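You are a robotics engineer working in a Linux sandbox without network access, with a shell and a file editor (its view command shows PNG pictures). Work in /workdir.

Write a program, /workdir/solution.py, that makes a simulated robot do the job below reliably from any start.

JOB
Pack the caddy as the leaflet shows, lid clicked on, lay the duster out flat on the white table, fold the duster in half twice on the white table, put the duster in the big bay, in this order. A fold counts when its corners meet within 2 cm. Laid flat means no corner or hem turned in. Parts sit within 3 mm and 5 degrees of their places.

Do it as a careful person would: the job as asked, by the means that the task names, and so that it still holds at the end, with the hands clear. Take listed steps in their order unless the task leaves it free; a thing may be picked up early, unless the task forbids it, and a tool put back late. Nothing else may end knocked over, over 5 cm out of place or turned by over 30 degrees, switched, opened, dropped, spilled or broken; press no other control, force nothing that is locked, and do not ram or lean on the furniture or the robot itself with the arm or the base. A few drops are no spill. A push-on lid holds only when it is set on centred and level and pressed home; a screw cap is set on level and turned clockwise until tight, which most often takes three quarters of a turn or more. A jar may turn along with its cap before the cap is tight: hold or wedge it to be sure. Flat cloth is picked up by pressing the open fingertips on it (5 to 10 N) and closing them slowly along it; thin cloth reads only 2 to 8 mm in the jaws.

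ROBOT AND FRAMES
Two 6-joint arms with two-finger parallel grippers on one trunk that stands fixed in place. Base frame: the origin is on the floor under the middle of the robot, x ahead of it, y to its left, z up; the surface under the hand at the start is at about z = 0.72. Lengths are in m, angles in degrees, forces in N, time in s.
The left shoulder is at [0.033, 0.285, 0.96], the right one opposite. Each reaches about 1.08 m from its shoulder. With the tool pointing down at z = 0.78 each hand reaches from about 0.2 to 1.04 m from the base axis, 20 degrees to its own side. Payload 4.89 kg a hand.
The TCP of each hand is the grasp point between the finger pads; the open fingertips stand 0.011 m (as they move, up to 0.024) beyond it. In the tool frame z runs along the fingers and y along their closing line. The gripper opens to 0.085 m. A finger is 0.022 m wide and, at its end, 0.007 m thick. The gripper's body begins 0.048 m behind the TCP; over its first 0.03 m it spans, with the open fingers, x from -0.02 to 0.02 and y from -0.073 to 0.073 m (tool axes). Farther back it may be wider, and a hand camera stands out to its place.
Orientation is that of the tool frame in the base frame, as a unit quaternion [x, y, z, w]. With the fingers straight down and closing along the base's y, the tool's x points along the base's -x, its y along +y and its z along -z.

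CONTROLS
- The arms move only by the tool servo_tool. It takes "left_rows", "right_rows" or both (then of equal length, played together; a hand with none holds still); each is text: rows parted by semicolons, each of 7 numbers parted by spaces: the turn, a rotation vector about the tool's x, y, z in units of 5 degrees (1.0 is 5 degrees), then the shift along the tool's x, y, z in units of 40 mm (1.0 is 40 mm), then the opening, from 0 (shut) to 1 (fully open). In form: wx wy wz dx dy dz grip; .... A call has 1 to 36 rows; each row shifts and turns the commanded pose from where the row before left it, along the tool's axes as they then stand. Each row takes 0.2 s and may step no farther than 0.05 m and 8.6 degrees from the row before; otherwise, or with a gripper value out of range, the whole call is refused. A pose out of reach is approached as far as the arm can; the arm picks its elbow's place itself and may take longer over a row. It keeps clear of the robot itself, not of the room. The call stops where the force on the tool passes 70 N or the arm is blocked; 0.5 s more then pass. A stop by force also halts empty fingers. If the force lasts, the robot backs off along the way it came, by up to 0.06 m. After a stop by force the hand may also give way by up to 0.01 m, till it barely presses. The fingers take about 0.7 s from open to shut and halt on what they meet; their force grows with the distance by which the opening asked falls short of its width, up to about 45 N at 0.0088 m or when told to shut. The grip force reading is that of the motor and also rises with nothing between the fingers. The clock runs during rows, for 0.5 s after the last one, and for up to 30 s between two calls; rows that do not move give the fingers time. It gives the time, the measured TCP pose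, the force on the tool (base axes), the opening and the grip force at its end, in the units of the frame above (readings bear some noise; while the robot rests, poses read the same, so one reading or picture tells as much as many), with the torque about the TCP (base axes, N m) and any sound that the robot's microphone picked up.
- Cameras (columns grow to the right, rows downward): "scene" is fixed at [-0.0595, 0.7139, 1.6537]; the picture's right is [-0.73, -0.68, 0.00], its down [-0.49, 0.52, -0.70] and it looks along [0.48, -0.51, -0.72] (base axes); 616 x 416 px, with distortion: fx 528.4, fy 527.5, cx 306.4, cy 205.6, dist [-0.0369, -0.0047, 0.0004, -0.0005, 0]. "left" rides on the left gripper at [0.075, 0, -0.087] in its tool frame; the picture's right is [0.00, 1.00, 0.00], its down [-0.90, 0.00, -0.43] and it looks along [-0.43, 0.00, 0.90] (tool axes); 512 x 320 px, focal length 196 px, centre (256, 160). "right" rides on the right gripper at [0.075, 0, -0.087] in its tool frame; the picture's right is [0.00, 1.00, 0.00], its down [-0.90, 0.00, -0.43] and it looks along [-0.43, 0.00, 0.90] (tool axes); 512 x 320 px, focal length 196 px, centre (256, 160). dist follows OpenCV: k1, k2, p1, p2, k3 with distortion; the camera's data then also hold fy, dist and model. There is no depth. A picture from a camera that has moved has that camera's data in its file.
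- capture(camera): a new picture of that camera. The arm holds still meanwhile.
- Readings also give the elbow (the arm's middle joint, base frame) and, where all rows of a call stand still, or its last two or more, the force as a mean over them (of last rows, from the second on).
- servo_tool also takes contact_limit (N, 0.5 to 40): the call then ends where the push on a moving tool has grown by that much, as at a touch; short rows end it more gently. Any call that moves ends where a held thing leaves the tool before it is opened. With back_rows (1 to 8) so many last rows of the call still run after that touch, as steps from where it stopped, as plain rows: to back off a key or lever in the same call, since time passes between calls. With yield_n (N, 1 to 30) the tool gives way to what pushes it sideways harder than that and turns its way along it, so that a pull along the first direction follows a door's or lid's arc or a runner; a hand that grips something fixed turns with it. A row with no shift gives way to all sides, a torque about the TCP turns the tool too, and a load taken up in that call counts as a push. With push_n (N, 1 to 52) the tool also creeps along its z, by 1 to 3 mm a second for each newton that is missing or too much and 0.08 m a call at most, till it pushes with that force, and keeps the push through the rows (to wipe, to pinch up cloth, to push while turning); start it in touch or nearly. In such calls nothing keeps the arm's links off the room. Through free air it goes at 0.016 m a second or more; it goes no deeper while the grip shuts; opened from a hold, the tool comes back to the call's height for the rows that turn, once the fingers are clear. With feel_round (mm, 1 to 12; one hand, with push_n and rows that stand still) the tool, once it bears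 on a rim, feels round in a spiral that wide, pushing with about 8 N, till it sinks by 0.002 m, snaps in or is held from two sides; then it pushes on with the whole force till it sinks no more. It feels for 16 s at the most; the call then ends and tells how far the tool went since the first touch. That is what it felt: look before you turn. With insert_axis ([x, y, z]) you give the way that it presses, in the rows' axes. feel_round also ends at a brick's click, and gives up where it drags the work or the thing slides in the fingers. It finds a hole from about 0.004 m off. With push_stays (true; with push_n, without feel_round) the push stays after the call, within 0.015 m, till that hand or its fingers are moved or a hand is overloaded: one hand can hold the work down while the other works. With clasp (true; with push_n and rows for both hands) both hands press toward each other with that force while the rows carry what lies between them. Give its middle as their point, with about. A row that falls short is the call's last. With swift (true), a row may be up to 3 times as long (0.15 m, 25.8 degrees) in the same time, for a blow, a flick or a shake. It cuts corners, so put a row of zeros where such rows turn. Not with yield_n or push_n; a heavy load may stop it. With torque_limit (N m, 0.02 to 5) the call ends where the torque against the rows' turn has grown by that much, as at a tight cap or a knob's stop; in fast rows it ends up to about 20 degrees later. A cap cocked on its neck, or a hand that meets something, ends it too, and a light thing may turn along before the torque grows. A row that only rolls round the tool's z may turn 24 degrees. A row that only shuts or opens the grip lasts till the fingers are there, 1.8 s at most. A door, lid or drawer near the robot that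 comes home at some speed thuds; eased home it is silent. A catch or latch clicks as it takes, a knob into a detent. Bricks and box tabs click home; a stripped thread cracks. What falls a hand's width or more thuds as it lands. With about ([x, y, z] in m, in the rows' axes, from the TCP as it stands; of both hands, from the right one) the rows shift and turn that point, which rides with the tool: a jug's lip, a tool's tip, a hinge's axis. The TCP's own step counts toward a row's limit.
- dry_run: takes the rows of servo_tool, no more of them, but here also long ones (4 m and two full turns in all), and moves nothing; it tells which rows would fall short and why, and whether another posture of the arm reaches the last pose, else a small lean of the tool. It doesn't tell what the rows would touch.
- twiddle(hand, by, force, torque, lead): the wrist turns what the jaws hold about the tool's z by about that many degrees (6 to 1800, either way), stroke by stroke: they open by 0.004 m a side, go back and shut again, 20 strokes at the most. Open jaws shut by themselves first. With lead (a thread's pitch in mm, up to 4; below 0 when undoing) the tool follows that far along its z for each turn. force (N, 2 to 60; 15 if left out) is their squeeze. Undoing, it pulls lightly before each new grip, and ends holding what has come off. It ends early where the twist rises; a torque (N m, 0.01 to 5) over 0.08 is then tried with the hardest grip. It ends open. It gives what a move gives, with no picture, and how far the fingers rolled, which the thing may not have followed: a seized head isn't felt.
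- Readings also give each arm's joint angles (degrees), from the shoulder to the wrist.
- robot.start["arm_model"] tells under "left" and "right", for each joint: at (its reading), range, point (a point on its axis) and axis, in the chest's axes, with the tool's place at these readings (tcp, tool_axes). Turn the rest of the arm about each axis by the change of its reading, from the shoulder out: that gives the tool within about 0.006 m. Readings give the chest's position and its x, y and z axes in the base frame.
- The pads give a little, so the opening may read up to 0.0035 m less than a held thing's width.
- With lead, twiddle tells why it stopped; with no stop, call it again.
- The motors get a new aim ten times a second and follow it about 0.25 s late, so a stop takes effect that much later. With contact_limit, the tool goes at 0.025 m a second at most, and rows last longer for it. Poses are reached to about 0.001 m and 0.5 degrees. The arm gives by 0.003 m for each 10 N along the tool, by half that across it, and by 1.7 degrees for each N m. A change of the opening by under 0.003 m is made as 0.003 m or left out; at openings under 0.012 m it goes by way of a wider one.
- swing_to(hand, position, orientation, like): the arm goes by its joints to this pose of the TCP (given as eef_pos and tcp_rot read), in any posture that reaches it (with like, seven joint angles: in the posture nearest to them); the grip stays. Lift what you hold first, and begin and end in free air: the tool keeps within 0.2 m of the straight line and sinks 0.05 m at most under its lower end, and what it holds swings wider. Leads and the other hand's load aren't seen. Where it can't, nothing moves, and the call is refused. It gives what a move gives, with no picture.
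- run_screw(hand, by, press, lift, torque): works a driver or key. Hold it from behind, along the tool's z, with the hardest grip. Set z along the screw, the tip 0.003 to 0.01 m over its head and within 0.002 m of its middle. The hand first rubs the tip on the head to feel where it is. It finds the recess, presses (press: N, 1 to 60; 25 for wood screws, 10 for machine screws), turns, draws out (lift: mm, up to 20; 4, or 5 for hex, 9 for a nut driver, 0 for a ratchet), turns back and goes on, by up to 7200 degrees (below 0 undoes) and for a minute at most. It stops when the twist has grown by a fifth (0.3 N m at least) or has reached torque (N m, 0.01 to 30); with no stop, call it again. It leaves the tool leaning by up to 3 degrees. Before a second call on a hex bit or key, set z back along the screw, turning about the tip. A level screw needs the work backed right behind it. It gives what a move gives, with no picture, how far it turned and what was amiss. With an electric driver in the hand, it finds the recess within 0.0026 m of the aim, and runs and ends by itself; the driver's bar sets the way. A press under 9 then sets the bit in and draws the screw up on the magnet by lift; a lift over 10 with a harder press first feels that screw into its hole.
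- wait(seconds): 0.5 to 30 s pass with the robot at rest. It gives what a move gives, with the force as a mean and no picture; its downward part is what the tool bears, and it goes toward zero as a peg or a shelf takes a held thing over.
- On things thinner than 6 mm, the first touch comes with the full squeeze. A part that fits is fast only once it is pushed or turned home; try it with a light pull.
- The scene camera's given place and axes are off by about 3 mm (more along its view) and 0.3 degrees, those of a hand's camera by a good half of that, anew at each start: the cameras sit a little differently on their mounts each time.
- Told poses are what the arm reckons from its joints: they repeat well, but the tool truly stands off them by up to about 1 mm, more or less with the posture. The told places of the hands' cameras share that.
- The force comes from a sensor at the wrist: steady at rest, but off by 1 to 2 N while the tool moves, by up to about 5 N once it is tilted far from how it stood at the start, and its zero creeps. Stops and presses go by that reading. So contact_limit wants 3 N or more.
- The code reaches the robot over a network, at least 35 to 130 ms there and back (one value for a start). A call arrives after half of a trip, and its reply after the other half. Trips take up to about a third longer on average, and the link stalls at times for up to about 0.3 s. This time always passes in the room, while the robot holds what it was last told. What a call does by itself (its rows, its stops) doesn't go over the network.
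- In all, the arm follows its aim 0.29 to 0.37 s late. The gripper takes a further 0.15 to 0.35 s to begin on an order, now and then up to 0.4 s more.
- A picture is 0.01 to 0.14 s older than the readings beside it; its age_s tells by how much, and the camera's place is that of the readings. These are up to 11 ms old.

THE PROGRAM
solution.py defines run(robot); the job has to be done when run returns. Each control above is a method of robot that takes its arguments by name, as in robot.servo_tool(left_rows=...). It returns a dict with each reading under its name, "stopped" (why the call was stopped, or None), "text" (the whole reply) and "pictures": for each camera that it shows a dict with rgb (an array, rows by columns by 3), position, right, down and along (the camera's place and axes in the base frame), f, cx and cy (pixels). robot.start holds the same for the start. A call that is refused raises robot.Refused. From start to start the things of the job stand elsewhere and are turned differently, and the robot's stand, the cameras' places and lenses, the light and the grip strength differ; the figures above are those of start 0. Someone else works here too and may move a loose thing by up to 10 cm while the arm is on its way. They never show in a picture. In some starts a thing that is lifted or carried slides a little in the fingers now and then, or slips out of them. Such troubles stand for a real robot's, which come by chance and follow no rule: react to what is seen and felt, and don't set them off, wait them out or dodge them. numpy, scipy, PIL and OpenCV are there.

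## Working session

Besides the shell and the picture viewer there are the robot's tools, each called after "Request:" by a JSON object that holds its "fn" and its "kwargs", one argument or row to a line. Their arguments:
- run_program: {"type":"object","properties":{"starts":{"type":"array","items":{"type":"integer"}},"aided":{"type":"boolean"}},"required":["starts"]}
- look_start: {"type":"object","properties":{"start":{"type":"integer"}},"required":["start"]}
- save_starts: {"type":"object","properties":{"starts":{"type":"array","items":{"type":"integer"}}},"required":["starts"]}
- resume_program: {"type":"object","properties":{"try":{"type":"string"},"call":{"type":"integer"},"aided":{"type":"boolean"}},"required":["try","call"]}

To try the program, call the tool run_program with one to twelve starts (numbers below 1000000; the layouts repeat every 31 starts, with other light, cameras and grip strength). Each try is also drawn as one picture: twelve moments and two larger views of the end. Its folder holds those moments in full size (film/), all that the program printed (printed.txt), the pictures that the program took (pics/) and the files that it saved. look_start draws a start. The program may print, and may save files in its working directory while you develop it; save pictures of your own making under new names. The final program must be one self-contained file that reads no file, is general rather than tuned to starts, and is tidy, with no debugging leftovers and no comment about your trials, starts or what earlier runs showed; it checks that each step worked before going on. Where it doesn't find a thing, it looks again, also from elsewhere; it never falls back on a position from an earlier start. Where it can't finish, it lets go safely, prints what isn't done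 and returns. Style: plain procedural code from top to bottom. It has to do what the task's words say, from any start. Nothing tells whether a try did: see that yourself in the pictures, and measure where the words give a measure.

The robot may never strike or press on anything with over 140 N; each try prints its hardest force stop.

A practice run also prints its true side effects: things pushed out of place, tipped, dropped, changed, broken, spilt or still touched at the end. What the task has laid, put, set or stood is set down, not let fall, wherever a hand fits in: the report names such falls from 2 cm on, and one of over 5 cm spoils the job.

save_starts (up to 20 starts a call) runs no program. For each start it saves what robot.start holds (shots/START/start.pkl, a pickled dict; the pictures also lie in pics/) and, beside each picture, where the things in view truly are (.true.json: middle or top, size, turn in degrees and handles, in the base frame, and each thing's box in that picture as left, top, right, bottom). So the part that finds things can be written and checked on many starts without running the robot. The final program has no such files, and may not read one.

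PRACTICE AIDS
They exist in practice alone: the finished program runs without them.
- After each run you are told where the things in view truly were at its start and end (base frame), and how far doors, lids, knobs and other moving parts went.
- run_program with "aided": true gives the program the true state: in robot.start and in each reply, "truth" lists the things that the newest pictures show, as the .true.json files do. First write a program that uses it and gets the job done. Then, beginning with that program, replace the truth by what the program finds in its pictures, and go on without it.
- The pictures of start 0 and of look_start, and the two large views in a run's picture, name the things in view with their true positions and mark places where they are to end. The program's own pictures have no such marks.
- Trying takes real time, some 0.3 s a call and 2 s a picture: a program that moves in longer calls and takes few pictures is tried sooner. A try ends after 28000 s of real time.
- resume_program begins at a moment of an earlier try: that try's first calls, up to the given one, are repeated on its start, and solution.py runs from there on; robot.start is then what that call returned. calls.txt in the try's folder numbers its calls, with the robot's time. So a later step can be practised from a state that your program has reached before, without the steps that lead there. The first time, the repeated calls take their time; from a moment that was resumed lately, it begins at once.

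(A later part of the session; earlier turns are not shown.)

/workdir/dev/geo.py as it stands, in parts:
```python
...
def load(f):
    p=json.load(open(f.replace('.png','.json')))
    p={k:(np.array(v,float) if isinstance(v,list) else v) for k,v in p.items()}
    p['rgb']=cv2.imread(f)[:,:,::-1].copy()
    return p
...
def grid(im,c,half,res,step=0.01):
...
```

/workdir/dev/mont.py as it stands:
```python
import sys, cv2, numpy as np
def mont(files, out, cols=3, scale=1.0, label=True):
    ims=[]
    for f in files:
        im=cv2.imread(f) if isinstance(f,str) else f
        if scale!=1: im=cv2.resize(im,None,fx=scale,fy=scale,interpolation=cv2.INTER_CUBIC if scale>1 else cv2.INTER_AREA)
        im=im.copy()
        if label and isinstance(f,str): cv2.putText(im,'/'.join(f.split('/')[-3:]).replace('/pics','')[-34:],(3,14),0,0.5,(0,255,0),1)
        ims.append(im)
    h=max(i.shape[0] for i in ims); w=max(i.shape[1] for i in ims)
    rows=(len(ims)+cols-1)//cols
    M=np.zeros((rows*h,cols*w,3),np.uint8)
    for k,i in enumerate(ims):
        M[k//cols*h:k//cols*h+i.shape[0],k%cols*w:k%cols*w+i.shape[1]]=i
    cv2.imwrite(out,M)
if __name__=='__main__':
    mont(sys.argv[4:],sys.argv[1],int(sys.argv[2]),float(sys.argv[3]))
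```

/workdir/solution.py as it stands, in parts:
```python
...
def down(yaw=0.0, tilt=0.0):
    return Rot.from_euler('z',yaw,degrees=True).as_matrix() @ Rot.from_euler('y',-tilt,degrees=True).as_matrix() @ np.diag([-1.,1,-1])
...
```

```bash
cd /workdir; mkdir -p src
cat > src/a_motion.py <<'E'
"""Pack the polishing caddy, then lay out the duster, fold it twice and put it in the big bay."""
import math

import cv2
import numpy as np
from scipy import ndimage
from scipy.optimize import least_squares
from scipy.spatial.transform import Rotation

HANDS = ("left", "right")
SIDE = {"left": 1.0, "right": -1.0}
TABLE_Z = 0.72
FULL_OPEN = 0.085
CAMERA_ON_TOOL = np.array([0.075, 0.0, -0.087])

# What the program knows: the newest readings, what each hand was last told, and what it has seen.
now = {}


class Trouble(Exception):
    """A step that could not be done."""


# ---------------------------------------------------------------- geometry
# A pose is [x, y, z, yaw, lean x, lean y]: the TCP, the turn about the fingers' axis (0: closing
# along the base's y), and the degrees by which the fingers point ahead and to the left of down.

def unit(v):
    v = np.asarray(v, float)
    return v / max(np.linalg.norm(v), 1e-12)


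def length(v):
    return float(np.linalg.norm(v))


def heading(v):
    return math.degrees(math.atan2(v[1], v[0]))


def toward(degrees):
    return np.array([math.cos(math.radians(degrees)), math.sin(math.radians(degrees))])


def leftward(v):
    return np.array([-v[1], v[0]])


def wrap(angle, period=360.0):
    return (angle + period / 2) % period - period / 2


def turn(vector_in_degrees):
    return Rotation.from_rotvec(vector_in_degrees, degrees=True).as_matrix()


def pose(xy, z, yaw=0.0, lean=(0.0, 0.0)):
    return np.array([xy[0], xy[1], z, yaw, lean[0], lean[1]], float)


def raised(p, by):
    return p + [0, 0, by, 0, 0, 0]


def at_height(p, z):
    return raised(p, z - p[2])


def axes(p):
    return turn([p[5], -p[4], 0]) @ turn([0, 0, p[3]]) @ np.diag([-1.0, 1.0, -1.0])


def pose_from_axes(position, frame, near_yaw):
    z = frame[:, 2]
    lean = unit(z[:2]) * math.degrees(math.atan2(length(z[:2]), -z[2]))
    upright = turn([lean[1], -lean[0], 0]).T @ frame
    return pose(position, position[2], near_yaw + wrap(heading(-upright[:, 0]) - near_yaw), lean)


def tip_length(width):
    """How far the fingertips stand beyond the TCP at an opening; they swing on an arc."""
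    return math.sqrt(0.057 ** 2 - (width / 2 - 0.006) ** 2) - 0.0327


def arm_stretch(hand, p):
    """For a pose: how far the wrist is from the shoulder, and the angle of the last joint."""
    frame = axes(p)
    wrist = p[:3] - 0.242 * frame[:, 2] - now["shoulder"][hand]
    offset = math.degrees(math.asin(min(1.0, 0.134 / length(wrist[:2]))))
    ahead = toward(heading(wrist) + SIDE[hand] * offset)
    across = np.append(leftward(ahead), 0.0)
    link = unit(np.cross(frame[:, 2], across))
    inner = wrist - 0.1 * link
    roll = math.degrees(math.atan2(-link @ frame[:, 1], -link @ frame[:, 0]))
    rough = p[3] - heading(ahead)
    return math.hypot(inner[:2] @ ahead, inner[2]), rough + wrap(roll - rough)


def reachable(hand, p, margin=0.0):
    stretch, roll = arm_stretch(hand, p)
    return 0.2 < stretch < 0.805 - margin and abs(roll) < 168


def outward(hand, p):
    return unit(p[:2] - now["shoulder"][hand][:2])


def leaned_to_reach(hand, p, most=45):
    """The pose, with the fingers pointing away from the shoulder as far as is needed to reach it."""
    for extra in range(0, most + 1, 3):
        leaned = np.concatenate([p[:4], p[4:] + extra * outward(hand, p)])
        if arm_stretch(hand, leaned)[0] < 0.8:
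            break
    return leaned


# ---------------------------------------------------------------- moving

def note(reply):
    now.update({key: value for key, value in reply.items() if key != "pictures"})
    return reply


def where(hand):
    frame = Rotation.from_quat(now[hand + "_tcp_rot"]).as_matrix()
    return pose_from_axes(np.array(now[hand + "_eef_pos"]), frame, now["yaw"][hand])


def width(hand):
    return now[hand + "_grip_width"]


def force(hand):
    return np.array(now[hand + "_force"])


def row_text(a, b, opening):
    frame = axes(a)
    spin = Rotation.from_matrix(frame.T @ axes(b)).as_rotvec(degrees=True) / 5
    shift = frame.T @ (b[:3] - a[:3]) / 0.04
    return " ".join("%.5f" % v for v in (*spin, *shift, min(1.0, max(0.0, opening / FULL_OPEN))))


def play(robot, paths, **options):
    """Play, for each hand, a list of (pose, opening), one a row. Gives why it stopped, or None."""
    count = len(next(iter(paths.values())))
    last = {hand: where(hand) for hand in paths}
    for first in range(0, count, 36):
        rows = {}
        for hand, path in paths.items():
            texts = []
            for p, opening in path[first:first + 36]:
                texts.append(row_text(last[hand], p, opening))
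                last[hand], now["opening"][hand] = p, opening
            rows[hand + "_rows"] = ";".join(texts)
        began = {hand: where(hand)[3] for hand in paths}
        reply = note(robot.servo_tool(**rows, **options))
        for hand in paths:
            now["yaw"][hand] = (began[hand] + last[hand][3]) / 2
            now["yaw"][hand] = where(hand)[3]
        if reply["stopped"]:
            return reply["stopped"]
    return None


def move(robot, routes, speed=0.22, rest=0, opening=None, **options):
    """Move the hands together through their lists of poses, with a soft start and end."""
    routes = {hand: np.vstack([where(hand), route]) for hand, route in routes.items()}
    cost = np.zeros(len(next(iter(routes.values()))) - 1)
    for route in routes.values():
        legs = np.diff(route, axis=0)
        turning = np.abs(legs[:, 3]) + np.linalg.norm(legs[:, 4:], axis=1)
        cost = np.maximum(cost, np.maximum(np.linalg.norm(legs[:, :3], axis=1) / (0.2 * speed), turning / 8.3))
    marks = np.concatenate([[0.0], np.cumsum(cost + 1e-6)])
    strides = np.ones(max(1, math.ceil(marks[-1])))
    if marks[-1] > 2:
        strides = np.concatenate([[0.5], strides[1:], [0.5]])
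    times = np.cumsum(np.concatenate([strides, np.zeros(rest)])) / strides.sum() * marks[-1]
    paths = {}
    for hand, route in routes.items():
        gap = now["opening"][hand] if opening is None else opening
        paths[hand] = [(p, gap) for p in np.stack([np.interp(times, marks, c) for c in route.T], 1)]
    return play(robot, paths, **options)


def miss(hand, p):
    """How far the hand is from a pose, with 1 degree counted as 1 mm."""
    error = where(hand) - p
    return max(length(error[:3]), length(error[3:]) / 1000)


def go(robot, routes, **options):
    """Move through free air and make sure that the hands got there."""
    stopped = move(robot, routes, **options)
    ends = {hand: np.atleast_2d(route)[-1] for hand, route in routes.items()}
    if not stopped and any(miss(hand, end) > 0.006 for hand, end in ends.items()):
        stopped = move(robot, ends, **{**options, "rest": 1})
    if stopped or any(miss(hand, end) > 0.008 for hand, end in ends.items()):
        raise Trouble("the arm did not get where it was sent" + (" (%s)" % stopped if stopped else ""))


def set_jaws(robot, hands, opening, rows=1, **options):
    paths = {}
    for hand in hands:
        gaps = np.linspace(min(width(hand), FULL_OPEN), opening, rows + 1)[1:]
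        paths[hand] = [(where(hand), gap) for gap in gaps]
    return play(robot, paths, **options)


def begin(robot):
    now.clear()
    note(robot.start)
    now["yaw"] = {hand: 0.0 for hand in HANDS}
    now["opening"] = {hand: FULL_OPEN for hand in HANDS}
    chest = np.array(robot.start["chest position"])
    now["shoulder"] = {hand: chest + [0.06, 0.42 * SIDE[hand], 0.0] for hand in HANDS}
E
cat > src/b_pictures.py <<'E'


# ---------------------------------------------------------------- pictures

def snap(robot, hand):
    """A picture from a hand's camera, with the hand's pose and a mask of what its gripper leaves free."""
    view = dict(robot.capture(camera=hand)["pictures"][hand])
    view["hand"], view["pose"], view["width"] = hand, where(hand), width(hand)
    view["free"] = gripper_free(view)
    view["colour"] = balanced(view)
    return view


def gripper_free(view):
    """Where in a hand's picture the gripper itself is not."""
    rows, columns = view["rgb"].shape[:2]
    half = view["width"] / 2
    reach = tip_length(view["width"])
    hidden = np.zeros((rows, columns), np.uint8)
    frame, tcp = axes(view["pose"]), view["pose"][:3]
    pad = [(x, y, z) for x in (-0.014, 0.014) for y in (half - 0.003, half + 0.011) for z in (reach + 0.003, -0.02)]
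    link = [(x, y, z) for x in (-0.016, 0.018) for y, z in ((half - 0.003, reach - 0.035), (half + 0.026, reach - 0.033),
                                                           (0.075, -0.06), (0.012, -0.055))]
    body = [(x, y, z) for x in (-0.03, 0.022) for y in (0.0, 0.045) for z in (-0.046, -0.06)]
    for part in (pad, link, body):
        for side in (-1, 1):
            points = project(view, tcp + (np.array(part) * [1, side, 1]) @ frame.T)
            cv2.fillConvexPoly(hidden, cv2.convexHull(np.round(points).astype(np.int32)), 1)
    return hidden == 0


def balanced(view):
    """The picture's colours, scaled so that the white table reads about (1, 1, 1)."""
    rgb = view["rgb"].astype(np.float32)
    pixels = rgb[view["free"]][::7]
    red, green, blue = pixels.T
    total = red + green + blue + 1
    pale = (np.abs((red - blue) / total - 0.04) < 0.085) & (np.abs((2 * green - red - blue) / total) < 0.05) & (blue > 70)
    if pale.mean() > 0.1:
        now["white", view["hand"]] = np.median(pixels[pale], axis=0)
    return rgb / now.get(("white", view["hand"]), np.float32([195, 183, 170]))


def project(view, points):
    """The pixels (column, row) at which points of the base frame show."""
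    d = np.asarray(points, float) - view["position"]
    depth = np.maximum(d @ view["along"], 1e-3)
    return np.stack([view["f"] * (d @ view["right"]) / depth + view["cx"] - 0.5,
                     view["f"] * (d @ view["down"]) / depth + view["cy"] - 0.5], -1)


def on_level(view, pixels, z):
    """The points at height z that show at these pixels."""
    pixels = np.asarray(pixels, float)
    rays = (view["along"] + (pixels[..., :1] + 0.5 - view["cx"]) / view["f"] * view["right"]
            + (pixels[..., 1:] + 0.5 - view["cy"]) / view["f"] * view["down"])
    return view["position"] + rays * (z - view["position"][2]) / np.minimum(rays[..., 2:], -1e-3)


def make_grid(low, high, cell):
    """A map of the table: rows run along x and columns along y."""
    shape = np.ceil((np.array(high[:2]) - low[:2]) / cell).astype(int)
    return {"low": np.array(low[:2], float), "cell": cell, "shape": tuple(shape)}


def grid_places(grid, cells=None):
    cells = np.moveaxis(np.indices(grid["shape"]), 0, -1) if cells is None else np.asarray(cells, float)
    return grid["low"] + cells * grid["cell"]


def grid_sample(grid, values, places, outside=0.0):
    cells = (np.asarray(places, float)[..., :2] - grid["low"]) / grid["cell"]
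    return ndimage.map_coordinates(values.astype(np.float32), np.moveaxis(np.atleast_2d(cells), -1, 0),
                                   order=1, cval=outside)


def with_height(places, z):
    places = np.asarray(places, float)[..., :2]
    return np.concatenate([places, np.full(places.shape[:-1] + (1,), z)], -1)


def from_above(view, grid, z):
    """A picture redrawn on a map at height z, and the cells that it really shows."""
    pixels = project(view, with_height(grid_places(grid), z)).astype(np.float32)
    colour = cv2.remap(view["colour"], pixels[..., 0], pixels[..., 1], cv2.INTER_LINEAR)
    seen = cv2.remap(view["free"].astype(np.float32), pixels[..., 0], pixels[..., 1], cv2.INTER_LINEAR) > 0.999
    return colour, seen


def viewpoint(hand, target, height, yaw=0.0, slant=0.0):
    """A pose from which the camera, this high over the target, has it in the picture's clear upper part."""
    ahead = toward(yaw)
    for back in np.arange(0.0, 0.5, 0.03):
        away = unit(np.array(target[:2]) - now["shoulder"][hand][:2])
        camera = np.append(target[:2] - ahead * height * math.tan(math.radians(slant)) - away * back, TABLE_Z + height)
        sight = np.array(target[:2]) - camera[:2]
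        p = pose(camera, 0.0, yaw, unit(sight) * math.degrees(math.atan2(length(sight), height)) - 10 * ahead)
        p[:3] = camera - axes(p) @ CAMERA_ON_TOOL
        if arm_stretch(hand, p)[0] < 0.8:
            break
    return p
E
cat > dev/wrap.py <<'E'


# ---- development only
import pickle, traceback, time as _time
_log = open('log.txt', 'w')
_views = []
TRUTH = {}
def log(*a):
    print(*[np.round(x, 4).tolist() if isinstance(x, np.ndarray) else (round(x, 4) if isinstance(x, float) else x) for x in a], file=_log, flush=True)
def print_(*a):
    log('PRINT', *a); print(*a)
class Logged:
    def __init__(self, robot):
        self.robot = robot; self.start = robot.start; self.Refused = robot.Refused; self.n = 0
        for t in robot.start.get('truth', []): TRUTH[t['name']] = t
    def __getattr__(self, name):
        def call(**kw):
            r = getattr(self.robot, name)(**kw)
            self.n += 1
            for t in r.get('truth', []): TRUTH[t['name']] = t
            who = '<'.join(f.name for f in traceback.extract_stack()[-2:-7:-1] if f.name not in ('play', 'move', 'go', 'run', '<module>', '_run', 'snap'))
            if name == 'capture':
                d = [t for t in r.get('truth', []) if t['name'] == 'duster']
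                log('#%d' % self.n, 'capture', len(_views), kw['camera'], who, *([d[0]['own_corners'], d[0]['lies_open'], d[0]['top_z']] if d else []))
            else:
                s = ''
                for h in HANDS:
                    if h + '_rows' in kw or (name != 'servo_tool' and h + '_eef_pos' in r):
                        if h + '_eef_pos' not in r: continue
                        p = pose_from_axes(np.array(r[h + '_eef_pos']), Rotation.from_quat(r[h + '_tcp_rot']).as_matrix(), 0)
                        s += ' %s%d[%.4f %.4f %.4f|%.1f %.1f %.1f] F%s w%.4f' % (h[0].upper(), kw.get(h + '_rows', '').count(';') + 1, *p, r[h + '_force'], r[h + '_grip_width'])
                extra = [l for l in r['text'].split('\n') if not l.startswith(('clock', 'left_', 'right_', 'chest', 'left joints', 'right joints'))]
                log('#%d' % self.n, r.get('clock'), who, {k: v for k, v in kw.items() if not k.endswith('_rows')} or '', s, *extra)
            return r
        return call
_snap = snap
def snap(robot, hand):
    v = _snap(robot, hand)
    _views.append({**{k: x for k, x in v.items() if k not in ('colour', 'free', 'rgb')}, 'png': cv2.imencode('.png', v['rgb'])[1], 'truth': dict(TRUTH), 'call': robot.n,
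                   'who': [f.name for f in traceback.extract_stack()[-2:-7:-1]]})
    return v
_run = run
def run(robot):
    try:
        _run(Logged(robot))
    except Exception:
        log(traceback.format_exc()); print(traceback.format_exc()[-600:])
    finally:
        pickle.dump(_views, open('views.pkl', 'wb'))
E
cat > dev/build.py <<'E'
import sys,glob
parts=[a for a in sys.argv[1:] if a!='final']
src=sorted(glob.glob('/workdir/src/*.py'))
s=''.join(open(f).read() for f in src)
if 'final' in sys.argv:
    s=''.join(l for l in s.splitlines(True) if not l.rstrip().endswith('# dev'))
else:
    s+=''.join('\n\n'+open(f).read() for f in parts)+open('/workdir/dev/wrap.py').read()
open('/workdir/solution.py','w').write(s)
compile(s,'solution.py','exec')
E
cat > dev/env.py <<'E'
import glob,pickle,sys,json,os
sys.path.insert(0,'/workdir/dev')
from mont import mont
def log(*a): pass
for f in sorted(glob.glob('/workdir/src/*.py')): exec(compile(open(f).read(),f,'exec'))
now['shoulder']={h:np.array([0.06,0.42*SIDE[h],0.96]) for h in HANDS}
def views(run):
    V=pickle.load(open(run+'/views.pkl','rb'))
    for v in V:
        v['rgb']=cv2.imdecode(v['png'],1); v['free']=gripper_free(v); v['colour']=balanced(v)
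    return V
def runs(n): return sorted(glob.glob('/workdir/runs/%03d_*'%n),key=lambda d:(len(d),d))
def show(colour):
    return np.ascontiguousarray(np.clip(colour[::-1,::-1,::-1]*200,0,255).astype(np.uint8))
def px(grid,p):
    c=(np.asarray(p)[:2]-grid['low'])/grid['cell']
    return (int(round(grid['shape'][1]-1-c[1])),int(round(grid['shape'][0]-1-c[0])))
E
cd dev; python3 - <<'E'
from env import *
import geo
ims=[]
for f,w in [('../runs/004_start0/pics/039_left.png',0.085),('../runs/005_start2/pics/002_right.png',0.0595),('../runs/006_start1/pics/022_right.png',0.0016)]:
    v=geo.load(f); 
    y=v['right']; z=v['along']*0.9026-v['down']*0.4305; x=np.cross(y,z); R=np.stack([x,y,z],1)
    v['pose']=pose_from_axes(v['position']-R@CAMERA_ON_TOOL,R,0); v['width']=w
    fr=gripper_free(v); im=v['rgb'][:,:,::-1].copy(); im[~fr,2]=160; ims.append(im)
mont(ims,'../view/a.png',3)
print(arm_stretch('left',pose([0.6511,0.165],1.0174,0)), math.sqrt(.425**2+.392**2+2*.425*.392*math.cos(math.radians(83.9))))
print(arm_stretch('right',pose([0.5686,-0.3095],1.0468,40)), math.sqrt(.425**2+.392**2+2*.425*.392*math.cos(math.radians(101.1))))
print(arm_stretch('right',pose([0.5686,-0.3095],1.0468,170,(10,10))),[tip_length(w) for w in (0,.04,.085)])
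E
```

```text
(0.6084218328973251, np.float64(11.321200173284867)) 0.6080264702866421
(0.5200516444667876, np.float64(42.66175472517695)) 0.5197505947601866
(0.4678930080649139, np.float64(177.2783275515022)) [0.023983330883073556, 0.02255395913416522, 0.011080703511935484]
```

View /workdir/view/a.png

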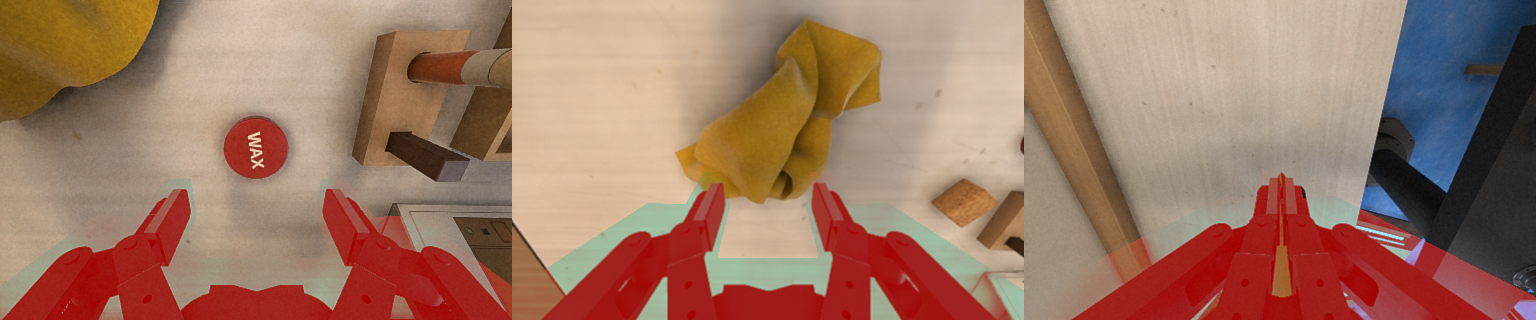

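```bash
cd /workdir; sed -i 's/((half - 0.003, reach - 0.035), (half + 0.026, reach - 0.033),/((half - 0.003, reach - 0.03), (half + 0.022, reach - 0.026),/' src/b_pictures.py
cat > src/e_duster_look.py <<'E'


# ---------------------------------------------------------------- seeing the duster

DUSTER_SIDE = 0.3
CLOTH_Z = TABLE_Z + 0.002


def yellowness(colour):
    """About 0 on the table and 1 on the duster."""
    red, green, blue = np.moveaxis(colour, -1, 0)
    depth = (green - blue) / (green + blue + 0.05)
    hue = (red - green) / np.maximum(red - blue, 0.02)
    return np.clip(depth / 0.6, 0, 1) * np.clip((0.5 - hue) / 0.1, 0, 1)


def duster_outline(views, middle, half=0.36):
    """The duster's outline on the table as points 1 mm apart, anticlockwise; None if it does not show."""
    grid = make_grid(middle - half, middle + half, 0.001)
    least, seen = np.ones(grid["shape"], np.float32), np.zeros(grid["shape"], bool)
    for view in views:
        colour, shown = from_above(view, grid, CLOTH_Z)
        least = np.where(shown, np.minimum(least, yellowness(colour)), least)
        seen |= shown
    mask = (cv2.GaussianBlur(least * seen, (0, 0), 1.0) > 0.4).astype(np.uint8)
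    contours = cv2.findContours(mask, cv2.RETR_EXTERNAL, cv2.CHAIN_APPROX_NONE)[0]
    if not contours or max(map(cv2.contourArea, contours)) < 5000:
        return None
    contour = max(contours, key=cv2.contourArea)
    points = ndimage.gaussian_filter1d(grid_places(grid, contour[:, 0, ::-1]), 1.5, axis=0, mode="wrap")
    points = points if signed_area(points) > 0 else points[::-1]
    closed = np.vstack([points, points[:1]])
    run = np.concatenate([[0], np.cumsum(np.linalg.norm(np.diff(closed, axis=0), axis=1))])
    return np.stack([np.interp(np.arange(0, run[-1], 0.001), run, c) for c in closed.T], 1)


def signed_area(points):
    following = np.roll(points, -1, axis=0)
    return 0.5 * float(np.sum(points[:, 0] * following[:, 1] - points[:, 1] * following[:, 0]))


def fit_line(points):
    """A line's middle, its direction from the first point to the last, and the worst misfit."""
    middle = points.mean(0)
    direction = np.linalg.svd(points - middle, full_matrices=False)[2][0]
    direction = direction * np.sign(direction @ (points[-1] - points[0]))
    return middle, direction, float(np.abs((points - middle) @ leftward(direction)).max())


def crossing(a, along_a, b, along_b):
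    return a + along_a * ((b - a) @ leftward(along_b)) / (along_a @ leftward(along_b))


def outline_corners(outline):
    """The outline's points that jut out, each with its angle, its bluntness and its two hems."""
    count = len(outline)
    before, after = np.roll(outline, 16, axis=0) - outline, np.roll(outline, -16, axis=0) - outline
    angles = np.degrees(np.arctan2(after[:, 0] * before[:, 1] - after[:, 1] * before[:, 0], (after * before).sum(1))) % 360
    corners = []
    for i in np.flatnonzero((angles == ndimage.minimum_filter1d(angles, 25, mode="wrap")) & (angles < 150)):
        sides = [outline[(i + way * np.arange(min(320, count // 2))) % count] for way in (1, -1)]
        lines = [fit_line(side[4:28]) for side in sides]
        angle = (heading(lines[1][1]) - heading(lines[0][1])) % 360
        if not 15 < angle < 160:
            continue
        tip = crossing(*lines[0][:2], *lines[1][:2])
        hems = [next((n for n in range(20, len(side), 5) if fit_line(side[4:n])[2] > 0.0025), len(side)) / 1000 for side in sides]
        corners.append({"index": i, "point": outline[i], "tip": tip, "angle": angle, "out": -unit(lines[0][1] + lines[1][1]),
                        "blunt": float(np.linalg.norm(outline - tip, axis=1).min()), "crooked": max(lines[0][2], lines[1][2]),
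                        "hems": hems, "ways": [lines[0][1], lines[1][1]]})
    return corners
E
cat > dev/x1.py <<'E'
def pinch_pose(hand, edge, out, gap, near_yaw=0.0):
    yaw = near_yaw + wrap(heading(out) - 90 - near_yaw, 180)
    return pose(edge + out * (0.005 - gap / 2), TABLE_Z + tip_length(gap) + 0.005, yaw)

def pinch(robot, spots, gap=0.04, pin=0.0):
    """spots: hand -> (edge point, outward, final outward heading)"""
    P = {h: pinch_pose(h, e, o, gap, -wrap(f - heading(o)) / 2) for h, (e, o, f) in spots.items()}
    go(robot, {h: [at_height(p, max(0.84, where(h)[2] - 0.1)), at_height(p, 0.79), p] for h, p in P.items()}, opening=gap)
    paths = {}
    for h, p in P.items():
        o = spots[h][1]
        paths[h] = [(p, gap)] * 4 + [(np.concatenate([p[:2] - o * (pin * gap / 2 + 0.0005) * k / 6, p[2:]]), gap * (1 - k / 6)) for k in range(1, 7)]
    play(robot, paths, push_n=6)
    go(robot, {h: raised(where(h), 0.03) for h in P}, rest=1)
    return {h: heading(spots[h][1]) - P[h][3] for h in P}

def release(robot, outs, gap=0.045):
    paths = {}
    for h, o in outs.items():
        p = where(h)
        paths[h] = [(np.concatenate([p[:2] + o * 0.01 * k / 3, p[2:]]), gap * k / 3) for k in (1, 2, 3)]
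        q = paths[h][-1][0]
        paths[h] += [(q, gap), (raised(q, 0.01), gap), (raised(q, 0.04), gap), (raised(q, 0.08), gap)]
    play(robot, paths)

PARK = {'left': pose([0.42, 0.38], 1.05), 'right': pose([0.42, -0.6], 1.05)}
def look(robot, c, tag):
    go(robot, {'left': PARK['left'], 'right': viewpoint('right', c, 0.46)}, opening=FULL_OPEN, rest=1)
    v = snap(robot, 'right')
    o = duster_outline([v], c)
    K = outline_corners(o)
    log(tag, 'area', signed_area(o))
    return o, K

def cscore(k):
    return abs(k['angle'] - 90) / 20 + k['blunt'] / 0.002 + k['crooked'] / 0.001

def drag_one(robot, k, end, d):
    off = pinch(robot, {'right': (k['point'], k['out'], heading(d))})['right']
    y0 = where('right')[3]
    yaw = y0 + wrap(heading(d) - off - y0)
    top = TABLE_Z + 0.024 + 0.41
    go(robot, {'right': [at_height(where('right'), 0.95), pose(end - d * 0.46, top, yaw)]})
    go(robot, {'right': [pose(end - d * 0.04, TABLE_Z + 0.04, yaw), pose(end, TABLE_Z + 0.028, yaw)]}, speed=0.16)
    release(robot, {'right': d})

def drag_two(robot, a, b, span, hang, ways, near, ymid):
    """a, b: (edge, out). left gets the one with more y"""
    if a[0][1] < b[0][1]: a, b = b, a
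    spin = wrap(90 - heading(a[0] - b[0]))
    spots = {'left': (a[0], a[1], heading(a[1]) + spin), 'right': (b[0], b[1], heading(b[1]) + spin)}
    off = pinch(robot, spots)
    d = np.array([np.sign(toward(heading(ways) + spin)[0]), 0.0])
    yaw = {h: where(h)[3] + spin for h in HANDS}
    sep = length(where('left')[:2] - where('right')[:2])
    end = near + 0.05 if d[0] < 0 else near + 0.04 + hang
    top = TABLE_Z + 0.024 + hang
    def both(x, z, s): return {h: leaned_to_reach(h, pose([x, ymid + SIDE[h] * s / 2], z, yaw[h])) for h in HANDS}
    A = both(end - d[0] * (hang + 0.05), top, min(sep, span))
    go(robot, {h: [at_height(where(h), 0.92), A[h]] for h in HANDS})
    move(robot, both(end - d[0] * (hang + 0.05), top, span), rest=2)
    A, B = both(end - d[0] * 0.04, TABLE_Z + 0.04, span), both(end, TABLE_Z + 0.028, span)
    go(robot, {h: [A[h], B[h]] for h in HANDS}, speed=0.16)
    release(robot, {h: toward(off[h] + yaw[h]) for h in HANDS})
    return np.array([end - d[0] * hang / 2, ymid])

def run(robot):
    begin(robot)
    T = np.array(TRUTH['white table']['top']); near = T[0] - 0.304
    c = np.array(TRUTH['duster']['centre'][:2])
    o, K = look(robot, c, 'R0')
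    k = min(K, key=cscore)
    x = near + 0.18; yl, yr = T[1] - 0.12, T[1] - 0.5
    drag_one(robot, k, np.array([x, yr]), np.array([0, -1.0]))
    c = np.array([x, (yl + yr) / 2])
    o, K = look(robot, c, 'R1')
    k = max(K, key=lambda k: k['point'][1] - 0.003 * cscore(k))
    drag_one(robot, k, np.array([x, yl]), np.array([0, 1.0]))
    o, K = look(robot, c, 'R2')
    A = max(K, key=lambda k: k['point'][1] - 0.003 * cscore(k)); C = min(K, key=lambda k: k['point'][1] + 0.003 * cscore(k))
    s = int(np.argmax(C['hems'])); n = int(np.clip(C['hems'][s] - 0.015, 0.05, 0.09) * 1000)
    seg = o[(C['index'] + (1 - 2 * s) * np.arange(n - 12, n + 12)) % len(o)]
    m, t, _ = fit_line(seg); out = -leftward(t) * (1 - 2 * s)
    ways = leftward(unit(A['point'] - m)); ways *= np.sign(ways @ out)
    c = drag_two(robot, (A['point'], A['out']), (m, out), length(A['point'] - m) - 0.03, 0.23, ways, near, T[1] - 0.28)
    o, K = look(robot, c, 'R3')
    for r in (4, 5):
        pairs = [(cscore(a) + cscore(b) + abs(length(a['tip'] - b['tip']) - 0.295) / 0.005 + abs(abs(wrap(heading(a['out']) - heading(b['out']))) - 90) / 15 + abs(unit(a['tip'] - b['tip'])[0]), i, j)
                 for i, a in enumerate(K) for j, b in enumerate(K[:i])]
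        sc, i, j = min(pairs); a, b = K[i], K[j]; log('pair', sc, a['point'], b['point'])
        c = drag_two(robot, (a['point'], a['out']), (b['point'], b['out']), 0.25, 0.28, a['out'] + b['out'], near, T[1] - 0.25)
        o, K = look(robot, c, 'R%d' % r)
        if signed_area(o) > 0.085: break
E
cat > dev/vc.py <<'E'
from env import *
# cloth views of a run: vc.py run [scale] [first] [last]
n=int(sys.argv[1]); sc=float(sys.argv[2]) if len(sys.argv)>2 else 0.55
rows=[]
for d in runs(n):
    ims=[]
    for i,v in enumerate(views(d)):
        if 'duster' not in v['truth']: continue
        t=v['truth']['duster']; c=np.array(t['centre'][:2]); g=make_grid(c-[0.2,0.25],c+[0.2,0.25],0.001)
        im=show(from_above(v,g,CLOTH_Z)[0]); o=duster_outline([v],c)
        for k in t['own_corners']: cv2.circle(im,px(g,k),6,(0,0,255) if k[2]<0.7225 else (255,0,0),2)
        if o is not None:
            for k in outline_corners(o):
                if k['angle']<130: cv2.putText(im,'%d'%k['angle'],px(g,k['point']+k['out']*0.015+[-0.005,0.015]),0,0.6,(0,100,0),2)
        cv2.putText(im,'%s.%d %.2f'%(d.split('start')[1],i,t['lies_open']),(2,24),0,0.8,(0,0,0),2)
        ims.append(im)
    rows.append(ims)
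w=max(map(len,rows)); mont([r[i] if i<len(r) else np.zeros_like(rows[0][0]) for r in rows for i in range(w)],'/workdir/view/a.png',w,sc)
E
python3 dev/build.py dev/x1.py
```

```text
(no output)
```

Request:
{"fn": "run_program", "kwargs": {
  "starts": [1,2,9,13,14,15],
  "aided": true
}}

```text
start 1: the program ran to its end; ended at 126 s after 47 calls; force stops 0; side effects: none; picture: runs/007_start1/film.png
truly, at the start (base frame, m): little wax tin middle [0.442, 0.018, 0.736], turned 42.0 degrees; cork block middle [0.64, -0.016, 0.735], turned 15.0 degrees; dark filler stick middle [0.754, 0.097, 0.755], turned -88.0 degrees; wax brush middle [0.704, 0.095, 0.767], turned -88.0 degrees; red wax lid middle [0.556, 0.032, 0.725], turned -164.0 degrees; duster middle [0.57, -0.231, 0.751], its own corners [[0.625, -0.23, 0.721], [0.617, -0.347, 0.721], [0.642, -0.243, 0.735], [0.513, -0.122, 0.721]], 17% lying open; white table top [0.667, -0.01, 0.72], turned -90.0 degrees; big bay top [0.594, 0.26, 0.725], turned -90.0 degrees; caddy leaflet middle [0.848, 0.356, 0.853], turned -86.0 degrees; polishing caddy middle [0.558, 0.26, 0.734], turned -90.0 degrees; brush holder middle [0.729, 0.096, 0.73], turned -88.0 degrees
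truly, at the end (base frame, m): little wax tin middle [0.442, 0.018, 0.736], turned 42.0 degrees; cork block middle [0.64, -0.016, 0.735], turned 15.0 degrees; dark filler stick middle [0.754, 0.097, 0.755], turned -88.0 degrees; wax brush middle [0.704, 0.095, 0.767], turned -88.0 degrees; red wax lid middle [0.556, 0.032, 0.725], turned -164.0 degrees; duster middle [0.522, -0.287, 0.725], its own corners [[0.72, -0.196, 0.721], [0.569, -0.4, 0.721], [0.512, -0.397, 0.721], [0.406, -0.113, 0.721]], 68% lying open; white table top [0.667, -0.01, 0.72], turned -90.0 degrees; big bay top [0.594, 0.26, 0.725], turned -90.0 degrees; polishing caddy middle [0.558, 0.26, 0.734], turned -90.0 degrees

start 2: the program ran to its end; ended at 146 s after 45 calls; force stops 0; side effects: none; picture: runs/007_start2/film.png
truly, at the start (base frame, m): little wax tin middle [0.422, 0.07, 0.736], turned -107.0 degrees; cork block middle [0.63, 0.014, 0.735], turned -127.0 degrees; dark filler stick middle [0.692, 0.105, 0.755], turned -95.0 degrees; wax brush middle [0.642, 0.109, 0.767], turned -95.0 degrees; red wax lid middle [0.546, 0.09, 0.725], turned -95.0 degrees; duster middle [0.549, -0.238, 0.745], its own corners [[0.614, -0.241, 0.722], [0.565, -0.352, 0.721], [0.602, -0.243, 0.773], [0.505, -0.115, 0.721]], 21% lying open; white table top [0.667, -0.01, 0.72], turned -90.0 degrees; big bay top [0.594, 0.26, 0.725], turned -90.0 degrees; polishing caddy middle [0.558, 0.26, 0.734], turned -90.0 degrees; caddy leaflet middle [0.868, 0.345, 0.853], turned -87.0 degrees; brush holder middle [0.667, 0.107, 0.73], turned -95.0 degrees
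truly, at the end (base frame, m): little wax tin middle [0.422, 0.07, 0.736], turned -107.0 degrees; cork block middle [0.63, 0.014, 0.735], turned -127.0 degrees; dark filler stick middle [0.692, 0.105, 0.755], turned -95.0 degrees; wax brush middle [0.642, 0.109, 0.767], turned -95.0 degrees; red wax lid middle [0.546, 0.09, 0.725], turned -95.0 degrees; duster middle [0.548, -0.256, 0.724], its own corners [[0.407, -0.399, 0.753], [0.408, -0.115, 0.721], [0.713, -0.107, 0.721], [0.703, -0.384, 0.723]], 87% lying open; white table top [0.667, -0.01, 0.72], turned -90.0 degrees; big bay top [0.594, 0.26, 0.725], turned -90.0 degrees; polishing caddy middle [0.558, 0.26, 0.734], turned -90.0 degrees

start 9: the program ran to its end; ended at 104 s after 38 calls; force stops 0; side effects: none; picture: runs/007_start9/film.png
truly, at the start (base frame, m): little wax tin middle [0.486, 0.102, 0.736], turned -165.0 degrees; cork block middle [0.57, 0.108, 0.735], turned -82.0 degrees; dark filler stick middle [0.724, 0.11, 0.755], turned -72.0 degrees; wax brush middle [0.676, 0.094, 0.767], turned -72.0 degrees; red wax lid middle [0.455, -0.005, 0.725], turned 49.0 degrees; duster middle [0.515, -0.21, 0.745], its own corners [[0.58, -0.203, 0.721], [0.567, -0.315, 0.721], [0.559, -0.193, 0.783], [0.431, -0.117, 0.721]], 23% lying open; white table top [0.667, -0.01, 0.72], turned -90.0 degrees; big bay top [0.594, 0.26, 0.725], turned -90.0 degrees; polishing caddy middle [0.558, 0.26, 0.734], turned -90.0 degrees; brush holder middle [0.7, 0.102, 0.73], turned -72.0 degrees; caddy leaflet middle [0.873, 0.328, 0.853], turned -89.0 degrees
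truly, at the end (base frame, m): little wax tin middle [0.486, 0.102, 0.736], turned -165.0 degrees; cork block middle [0.57, 0.108, 0.735], turned -82.0 degrees; dark filler stick middle [0.724, 0.11, 0.755], turned -72.0 degrees; wax brush middle [0.676, 0.094, 0.767], turned -72.0 degrees; red wax lid middle [0.455, -0.005, 0.725], turned 49.0 degrees; duster middle [0.531, -0.266, 0.723], its own corners [[0.683, -0.106, 0.733], [0.698, -0.4, 0.721], [0.377, -0.444, 0.721], [0.429, -0.122, 0.731]], 89% lying open; white table top [0.667, -0.01, 0.72], turned -90.0 degrees; big bay top [0.594, 0.26, 0.725], turned -90.0 degrees; polishing caddy middle [0.558, 0.26, 0.734], turned -90.0 degrees

start 13: the program ran to its end; ended at 128 s after 45 calls; force stops 0; side effects: none; picture: runs/007_start13/film.png
truly, at the start (base frame, m): little wax tin middle [0.407, -0.058, 0.736], turned 60.0 degrees; cork block middle [0.551, 0.048, 0.735], turned 82.0 degrees; dark filler stick middle [0.673, 0.044, 0.755], turned -82.0 degrees; wax brush middle [0.623, 0.037, 0.767], turned -82.0 degrees; red wax lid middle [0.59, -0.051, 0.725], turned 153.0 degrees; duster middle [0.461, -0.231, 0.744], its own corners [[0.506, -0.261, 0.721], [0.442, -0.334, 0.721], [0.481, -0.208, 0.774], [0.446, -0.104, 0.721]], 24% lying open; white table top [0.617, -0.06, 0.72], turned -90.0 degrees; big bay top [0.544, 0.21, 0.725], turned -90.0 degrees; polishing caddy middle [0.508, 0.21, 0.734], turned -90.0 degrees; brush holder middle [0.648, 0.041, 0.73], turned -82.0 degrees; caddy leaflet middle [0.804, 0.307, 0.853], turned -91.0 degrees
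truly, at the end (base frame, m): little wax tin middle [0.407, -0.058, 0.736], turned 60.0 degrees; cork block middle [0.551, 0.048, 0.735], turned 82.0 degrees; dark filler stick middle [0.673, 0.044, 0.755], turned -82.0 degrees; wax brush middle [0.623, 0.037, 0.767], turned -82.0 degrees; red wax lid middle [0.59, -0.051, 0.725], turned 153.0 degrees; duster middle [0.487, -0.299, 0.723], its own corners [[0.392, -0.455, 0.721], [0.327, -0.148, 0.721], [0.646, -0.166, 0.721], [0.648, -0.445, 0.721]], 84% lying open; white table top [0.617, -0.06, 0.72], turned -90.0 degrees; big bay top [0.544, 0.21, 0.725], turned -90.0 degrees; polishing caddy middle [0.508, 0.21, 0.734], turned -90.0 degrees

start 14: the program ran to its end; ended at 85 s after 29 calls; force stops 0; side effects: none; picture: runs/007_start14/film.png
truly, at the start (base frame, m): little wax tin middle [0.694, -0.043, 0.736], turned -42.0 degrees; cork block middle [0.544, -0.032, 0.735], turned 42.0 degrees; dark filler stick middle [0.7, 0.061, 0.755], turned -82.0 degrees; wax brush middle [0.65, 0.054, 0.767], turned -82.0 degrees; red wax lid middle [0.842, -0.044, 0.725], turned -130.0 degrees; duster middle [0.57, -0.211, 0.742], its own corners [[0.603, -0.23, 0.725], [0.583, -0.303, 0.721], [0.613, -0.204, 0.735], [0.578, -0.151, 0.723]], 15% lying open; white table top [0.717, -0.06, 0.72], turned -90.0 degrees; big bay top [0.644, 0.21, 0.725], turned -90.0 degrees; polishing caddy middle [0.608, 0.21, 0.734], turned -90.0 degrees; brush holder middle [0.675, 0.058, 0.73], turned -82.0 degrees; caddy leaflet middle [0.913, 0.255, 0.853], turned -92.0 degrees
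truly, at the end (base frame, m): little wax tin middle [0.694, -0.043, 0.736], turned -42.0 degrees; cork block middle [0.544, -0.032, 0.735], turned 42.0 degrees; dark filler stick middle [0.7, 0.061, 0.755], turned -82.0 degrees; wax brush middle [0.65, 0.054, 0.767], turned -82.0 degrees; red wax lid middle [0.842, -0.044, 0.725], turned -130.0 degrees; duster middle [0.515, -0.351, 0.725], its own corners [[0.677, -0.326, 0.721], [0.437, -0.159, 0.721], [0.652, -0.381, 0.722], [0.452, -0.543, 0.721]], 50% lying open; white table top [0.717, -0.06, 0.72], turned -90.0 degrees; big bay top [0.644, 0.21, 0.725], turned -90.0 degrees; brush holder middle [0.675, 0.058, 0.73], turned -82.0 degrees; upright divider middle [0.653, -0.875, 0.768], turned -90.0 degrees
8, a['out'] + b['out'], near, T[1] - 0.25)
  File "solution.py", line 442, in drag_two
    off = pinch(robot, spots)
  File "solution.py", line 398, in pinch
    go(robot, {h: [at_height(p, max(0.84, where(h)[2] - 0.1)), at_height(p, 0.79), p] for h, p in P.items()}, opening=gap)
    ~~^^^^^^^^^^^^^^^^^^^^^^^^^^^^^^^^^^^^^^^^^^^^^^^^^^^^^^^^^^^^^^^^^^^^^^^^^^^^^^^^^^^^^^^^^^^^^^^^^^^^^^^^^^^^^^^^^^^^
  File "solution.py", line 199, in go
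    raise Trouble("the arm did not get where it was sent" + (" (%s)" % stopped if stopped else ""))
<run_path>.Trouble: the arm did not get where it was sent

start 15: the program ran to its end; ended at 22 s after 6 calls; force stops 0; side effects: none; picture: runs/007_start15/film.png
truly, at the start (base frame, m): little wax tin middle [0.456, 0.005, 0.736], turned -135.0 degrees; cork block middle [0.628, 0.057, 0.735], turned -75.0 degrees; dark filler stick middle [0.756, 0.112, 0.755], turned -87.0 degrees; wax brush middle [0.706, 0.109, 0.767], turned -87.0 degrees; red wax lid middle [0.768, -0.014, 0.725], turned 24.0 degrees; duster middle [0.601, -0.214, 0.746], its own corners [[0.658, -0.207, 0.721], [0.644, -0.305, 0.721], [0.592, -0.19, 0.778], [0.55, -0.145, 0.721]], 17% lying open; white table top [0.717, -0.01, 0.72], turned -90.0 degrees; big bay top [0.644, 0.26, 0.725], turned -90.0 degrees; polishing caddy middle [0.608, 0.26, 0.734], turned -90.0 degrees; brush holder middle [0.731, 0.111, 0.73], turned -87.0 degrees; caddy leaflet middle [0.911, 0.268, 0.853], turned -91.0 degrees
truly, at the end (base frame, m): little wax tin middle [0.456, 0.005, 0.736], turned -135.0 degrees; cork block middle [0.628, 0.057, 0.735], turned -75.0 degrees; dark filler stick middle [0.756, 0.112, 0.755], turned -87.0 degrees; wax brush middle [0.706, 0.109, 0.767], turned -87.0 degrees; red wax lid middle [0.768, -0.014, 0.725], turned 24.0 degrees; duster middle [0.553, -0.131, 0.737], its own corners [[0.637, -0.141, 0.721], [0.613, -0.268, 0.721], [0.439, -0.085, 0.721], [0.514, -0.028, 0.721]], 27% lying open; white table top [0.717, -0.01, 0.72], turned -90.0 degrees; big bay top [0.644, 0.26, 0.725], turned -90.0 degrees; polishing caddy middle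 [0.608, 0.26, 0.734], turned -90.0 degrees; brush holder middle [0.731, 0.111, 0.73], turned -87.0 degrees
.0]))
    ~~~~~~~~^^^^^^^^^^^^^^^^^^^^^^^^^^^^^^^^^^^^^^^^^^^^^^^^^^
  File "solution.py", line 433, in drag_one
    go(robot, {'right': [at_height(where('right'), 0.95), pose(end - d * 0.46, top, yaw)]})
    ~~^^^^^^^^^^^^^^^^^^^^^^^^^^^^^^^^^^^^^^^^^^^^^^^^^^^^^^^^^^^^^^^^^^^^^^^^^^^^^^^^^^^^^
  File "solution.py", line 199, in go
    raise Trouble("the arm did not get where it was sent" + (" (%s)" % stopped if stopped else ""))
<run_path>.Trouble: the arm did not get where it was sent (stopped in row 15 (right hand): the held thing left the tool; the commanded pose is now the measured one)
```

```bash
cd /workdir/dev; python3 vc.py 7
```

```text
(no output)
```

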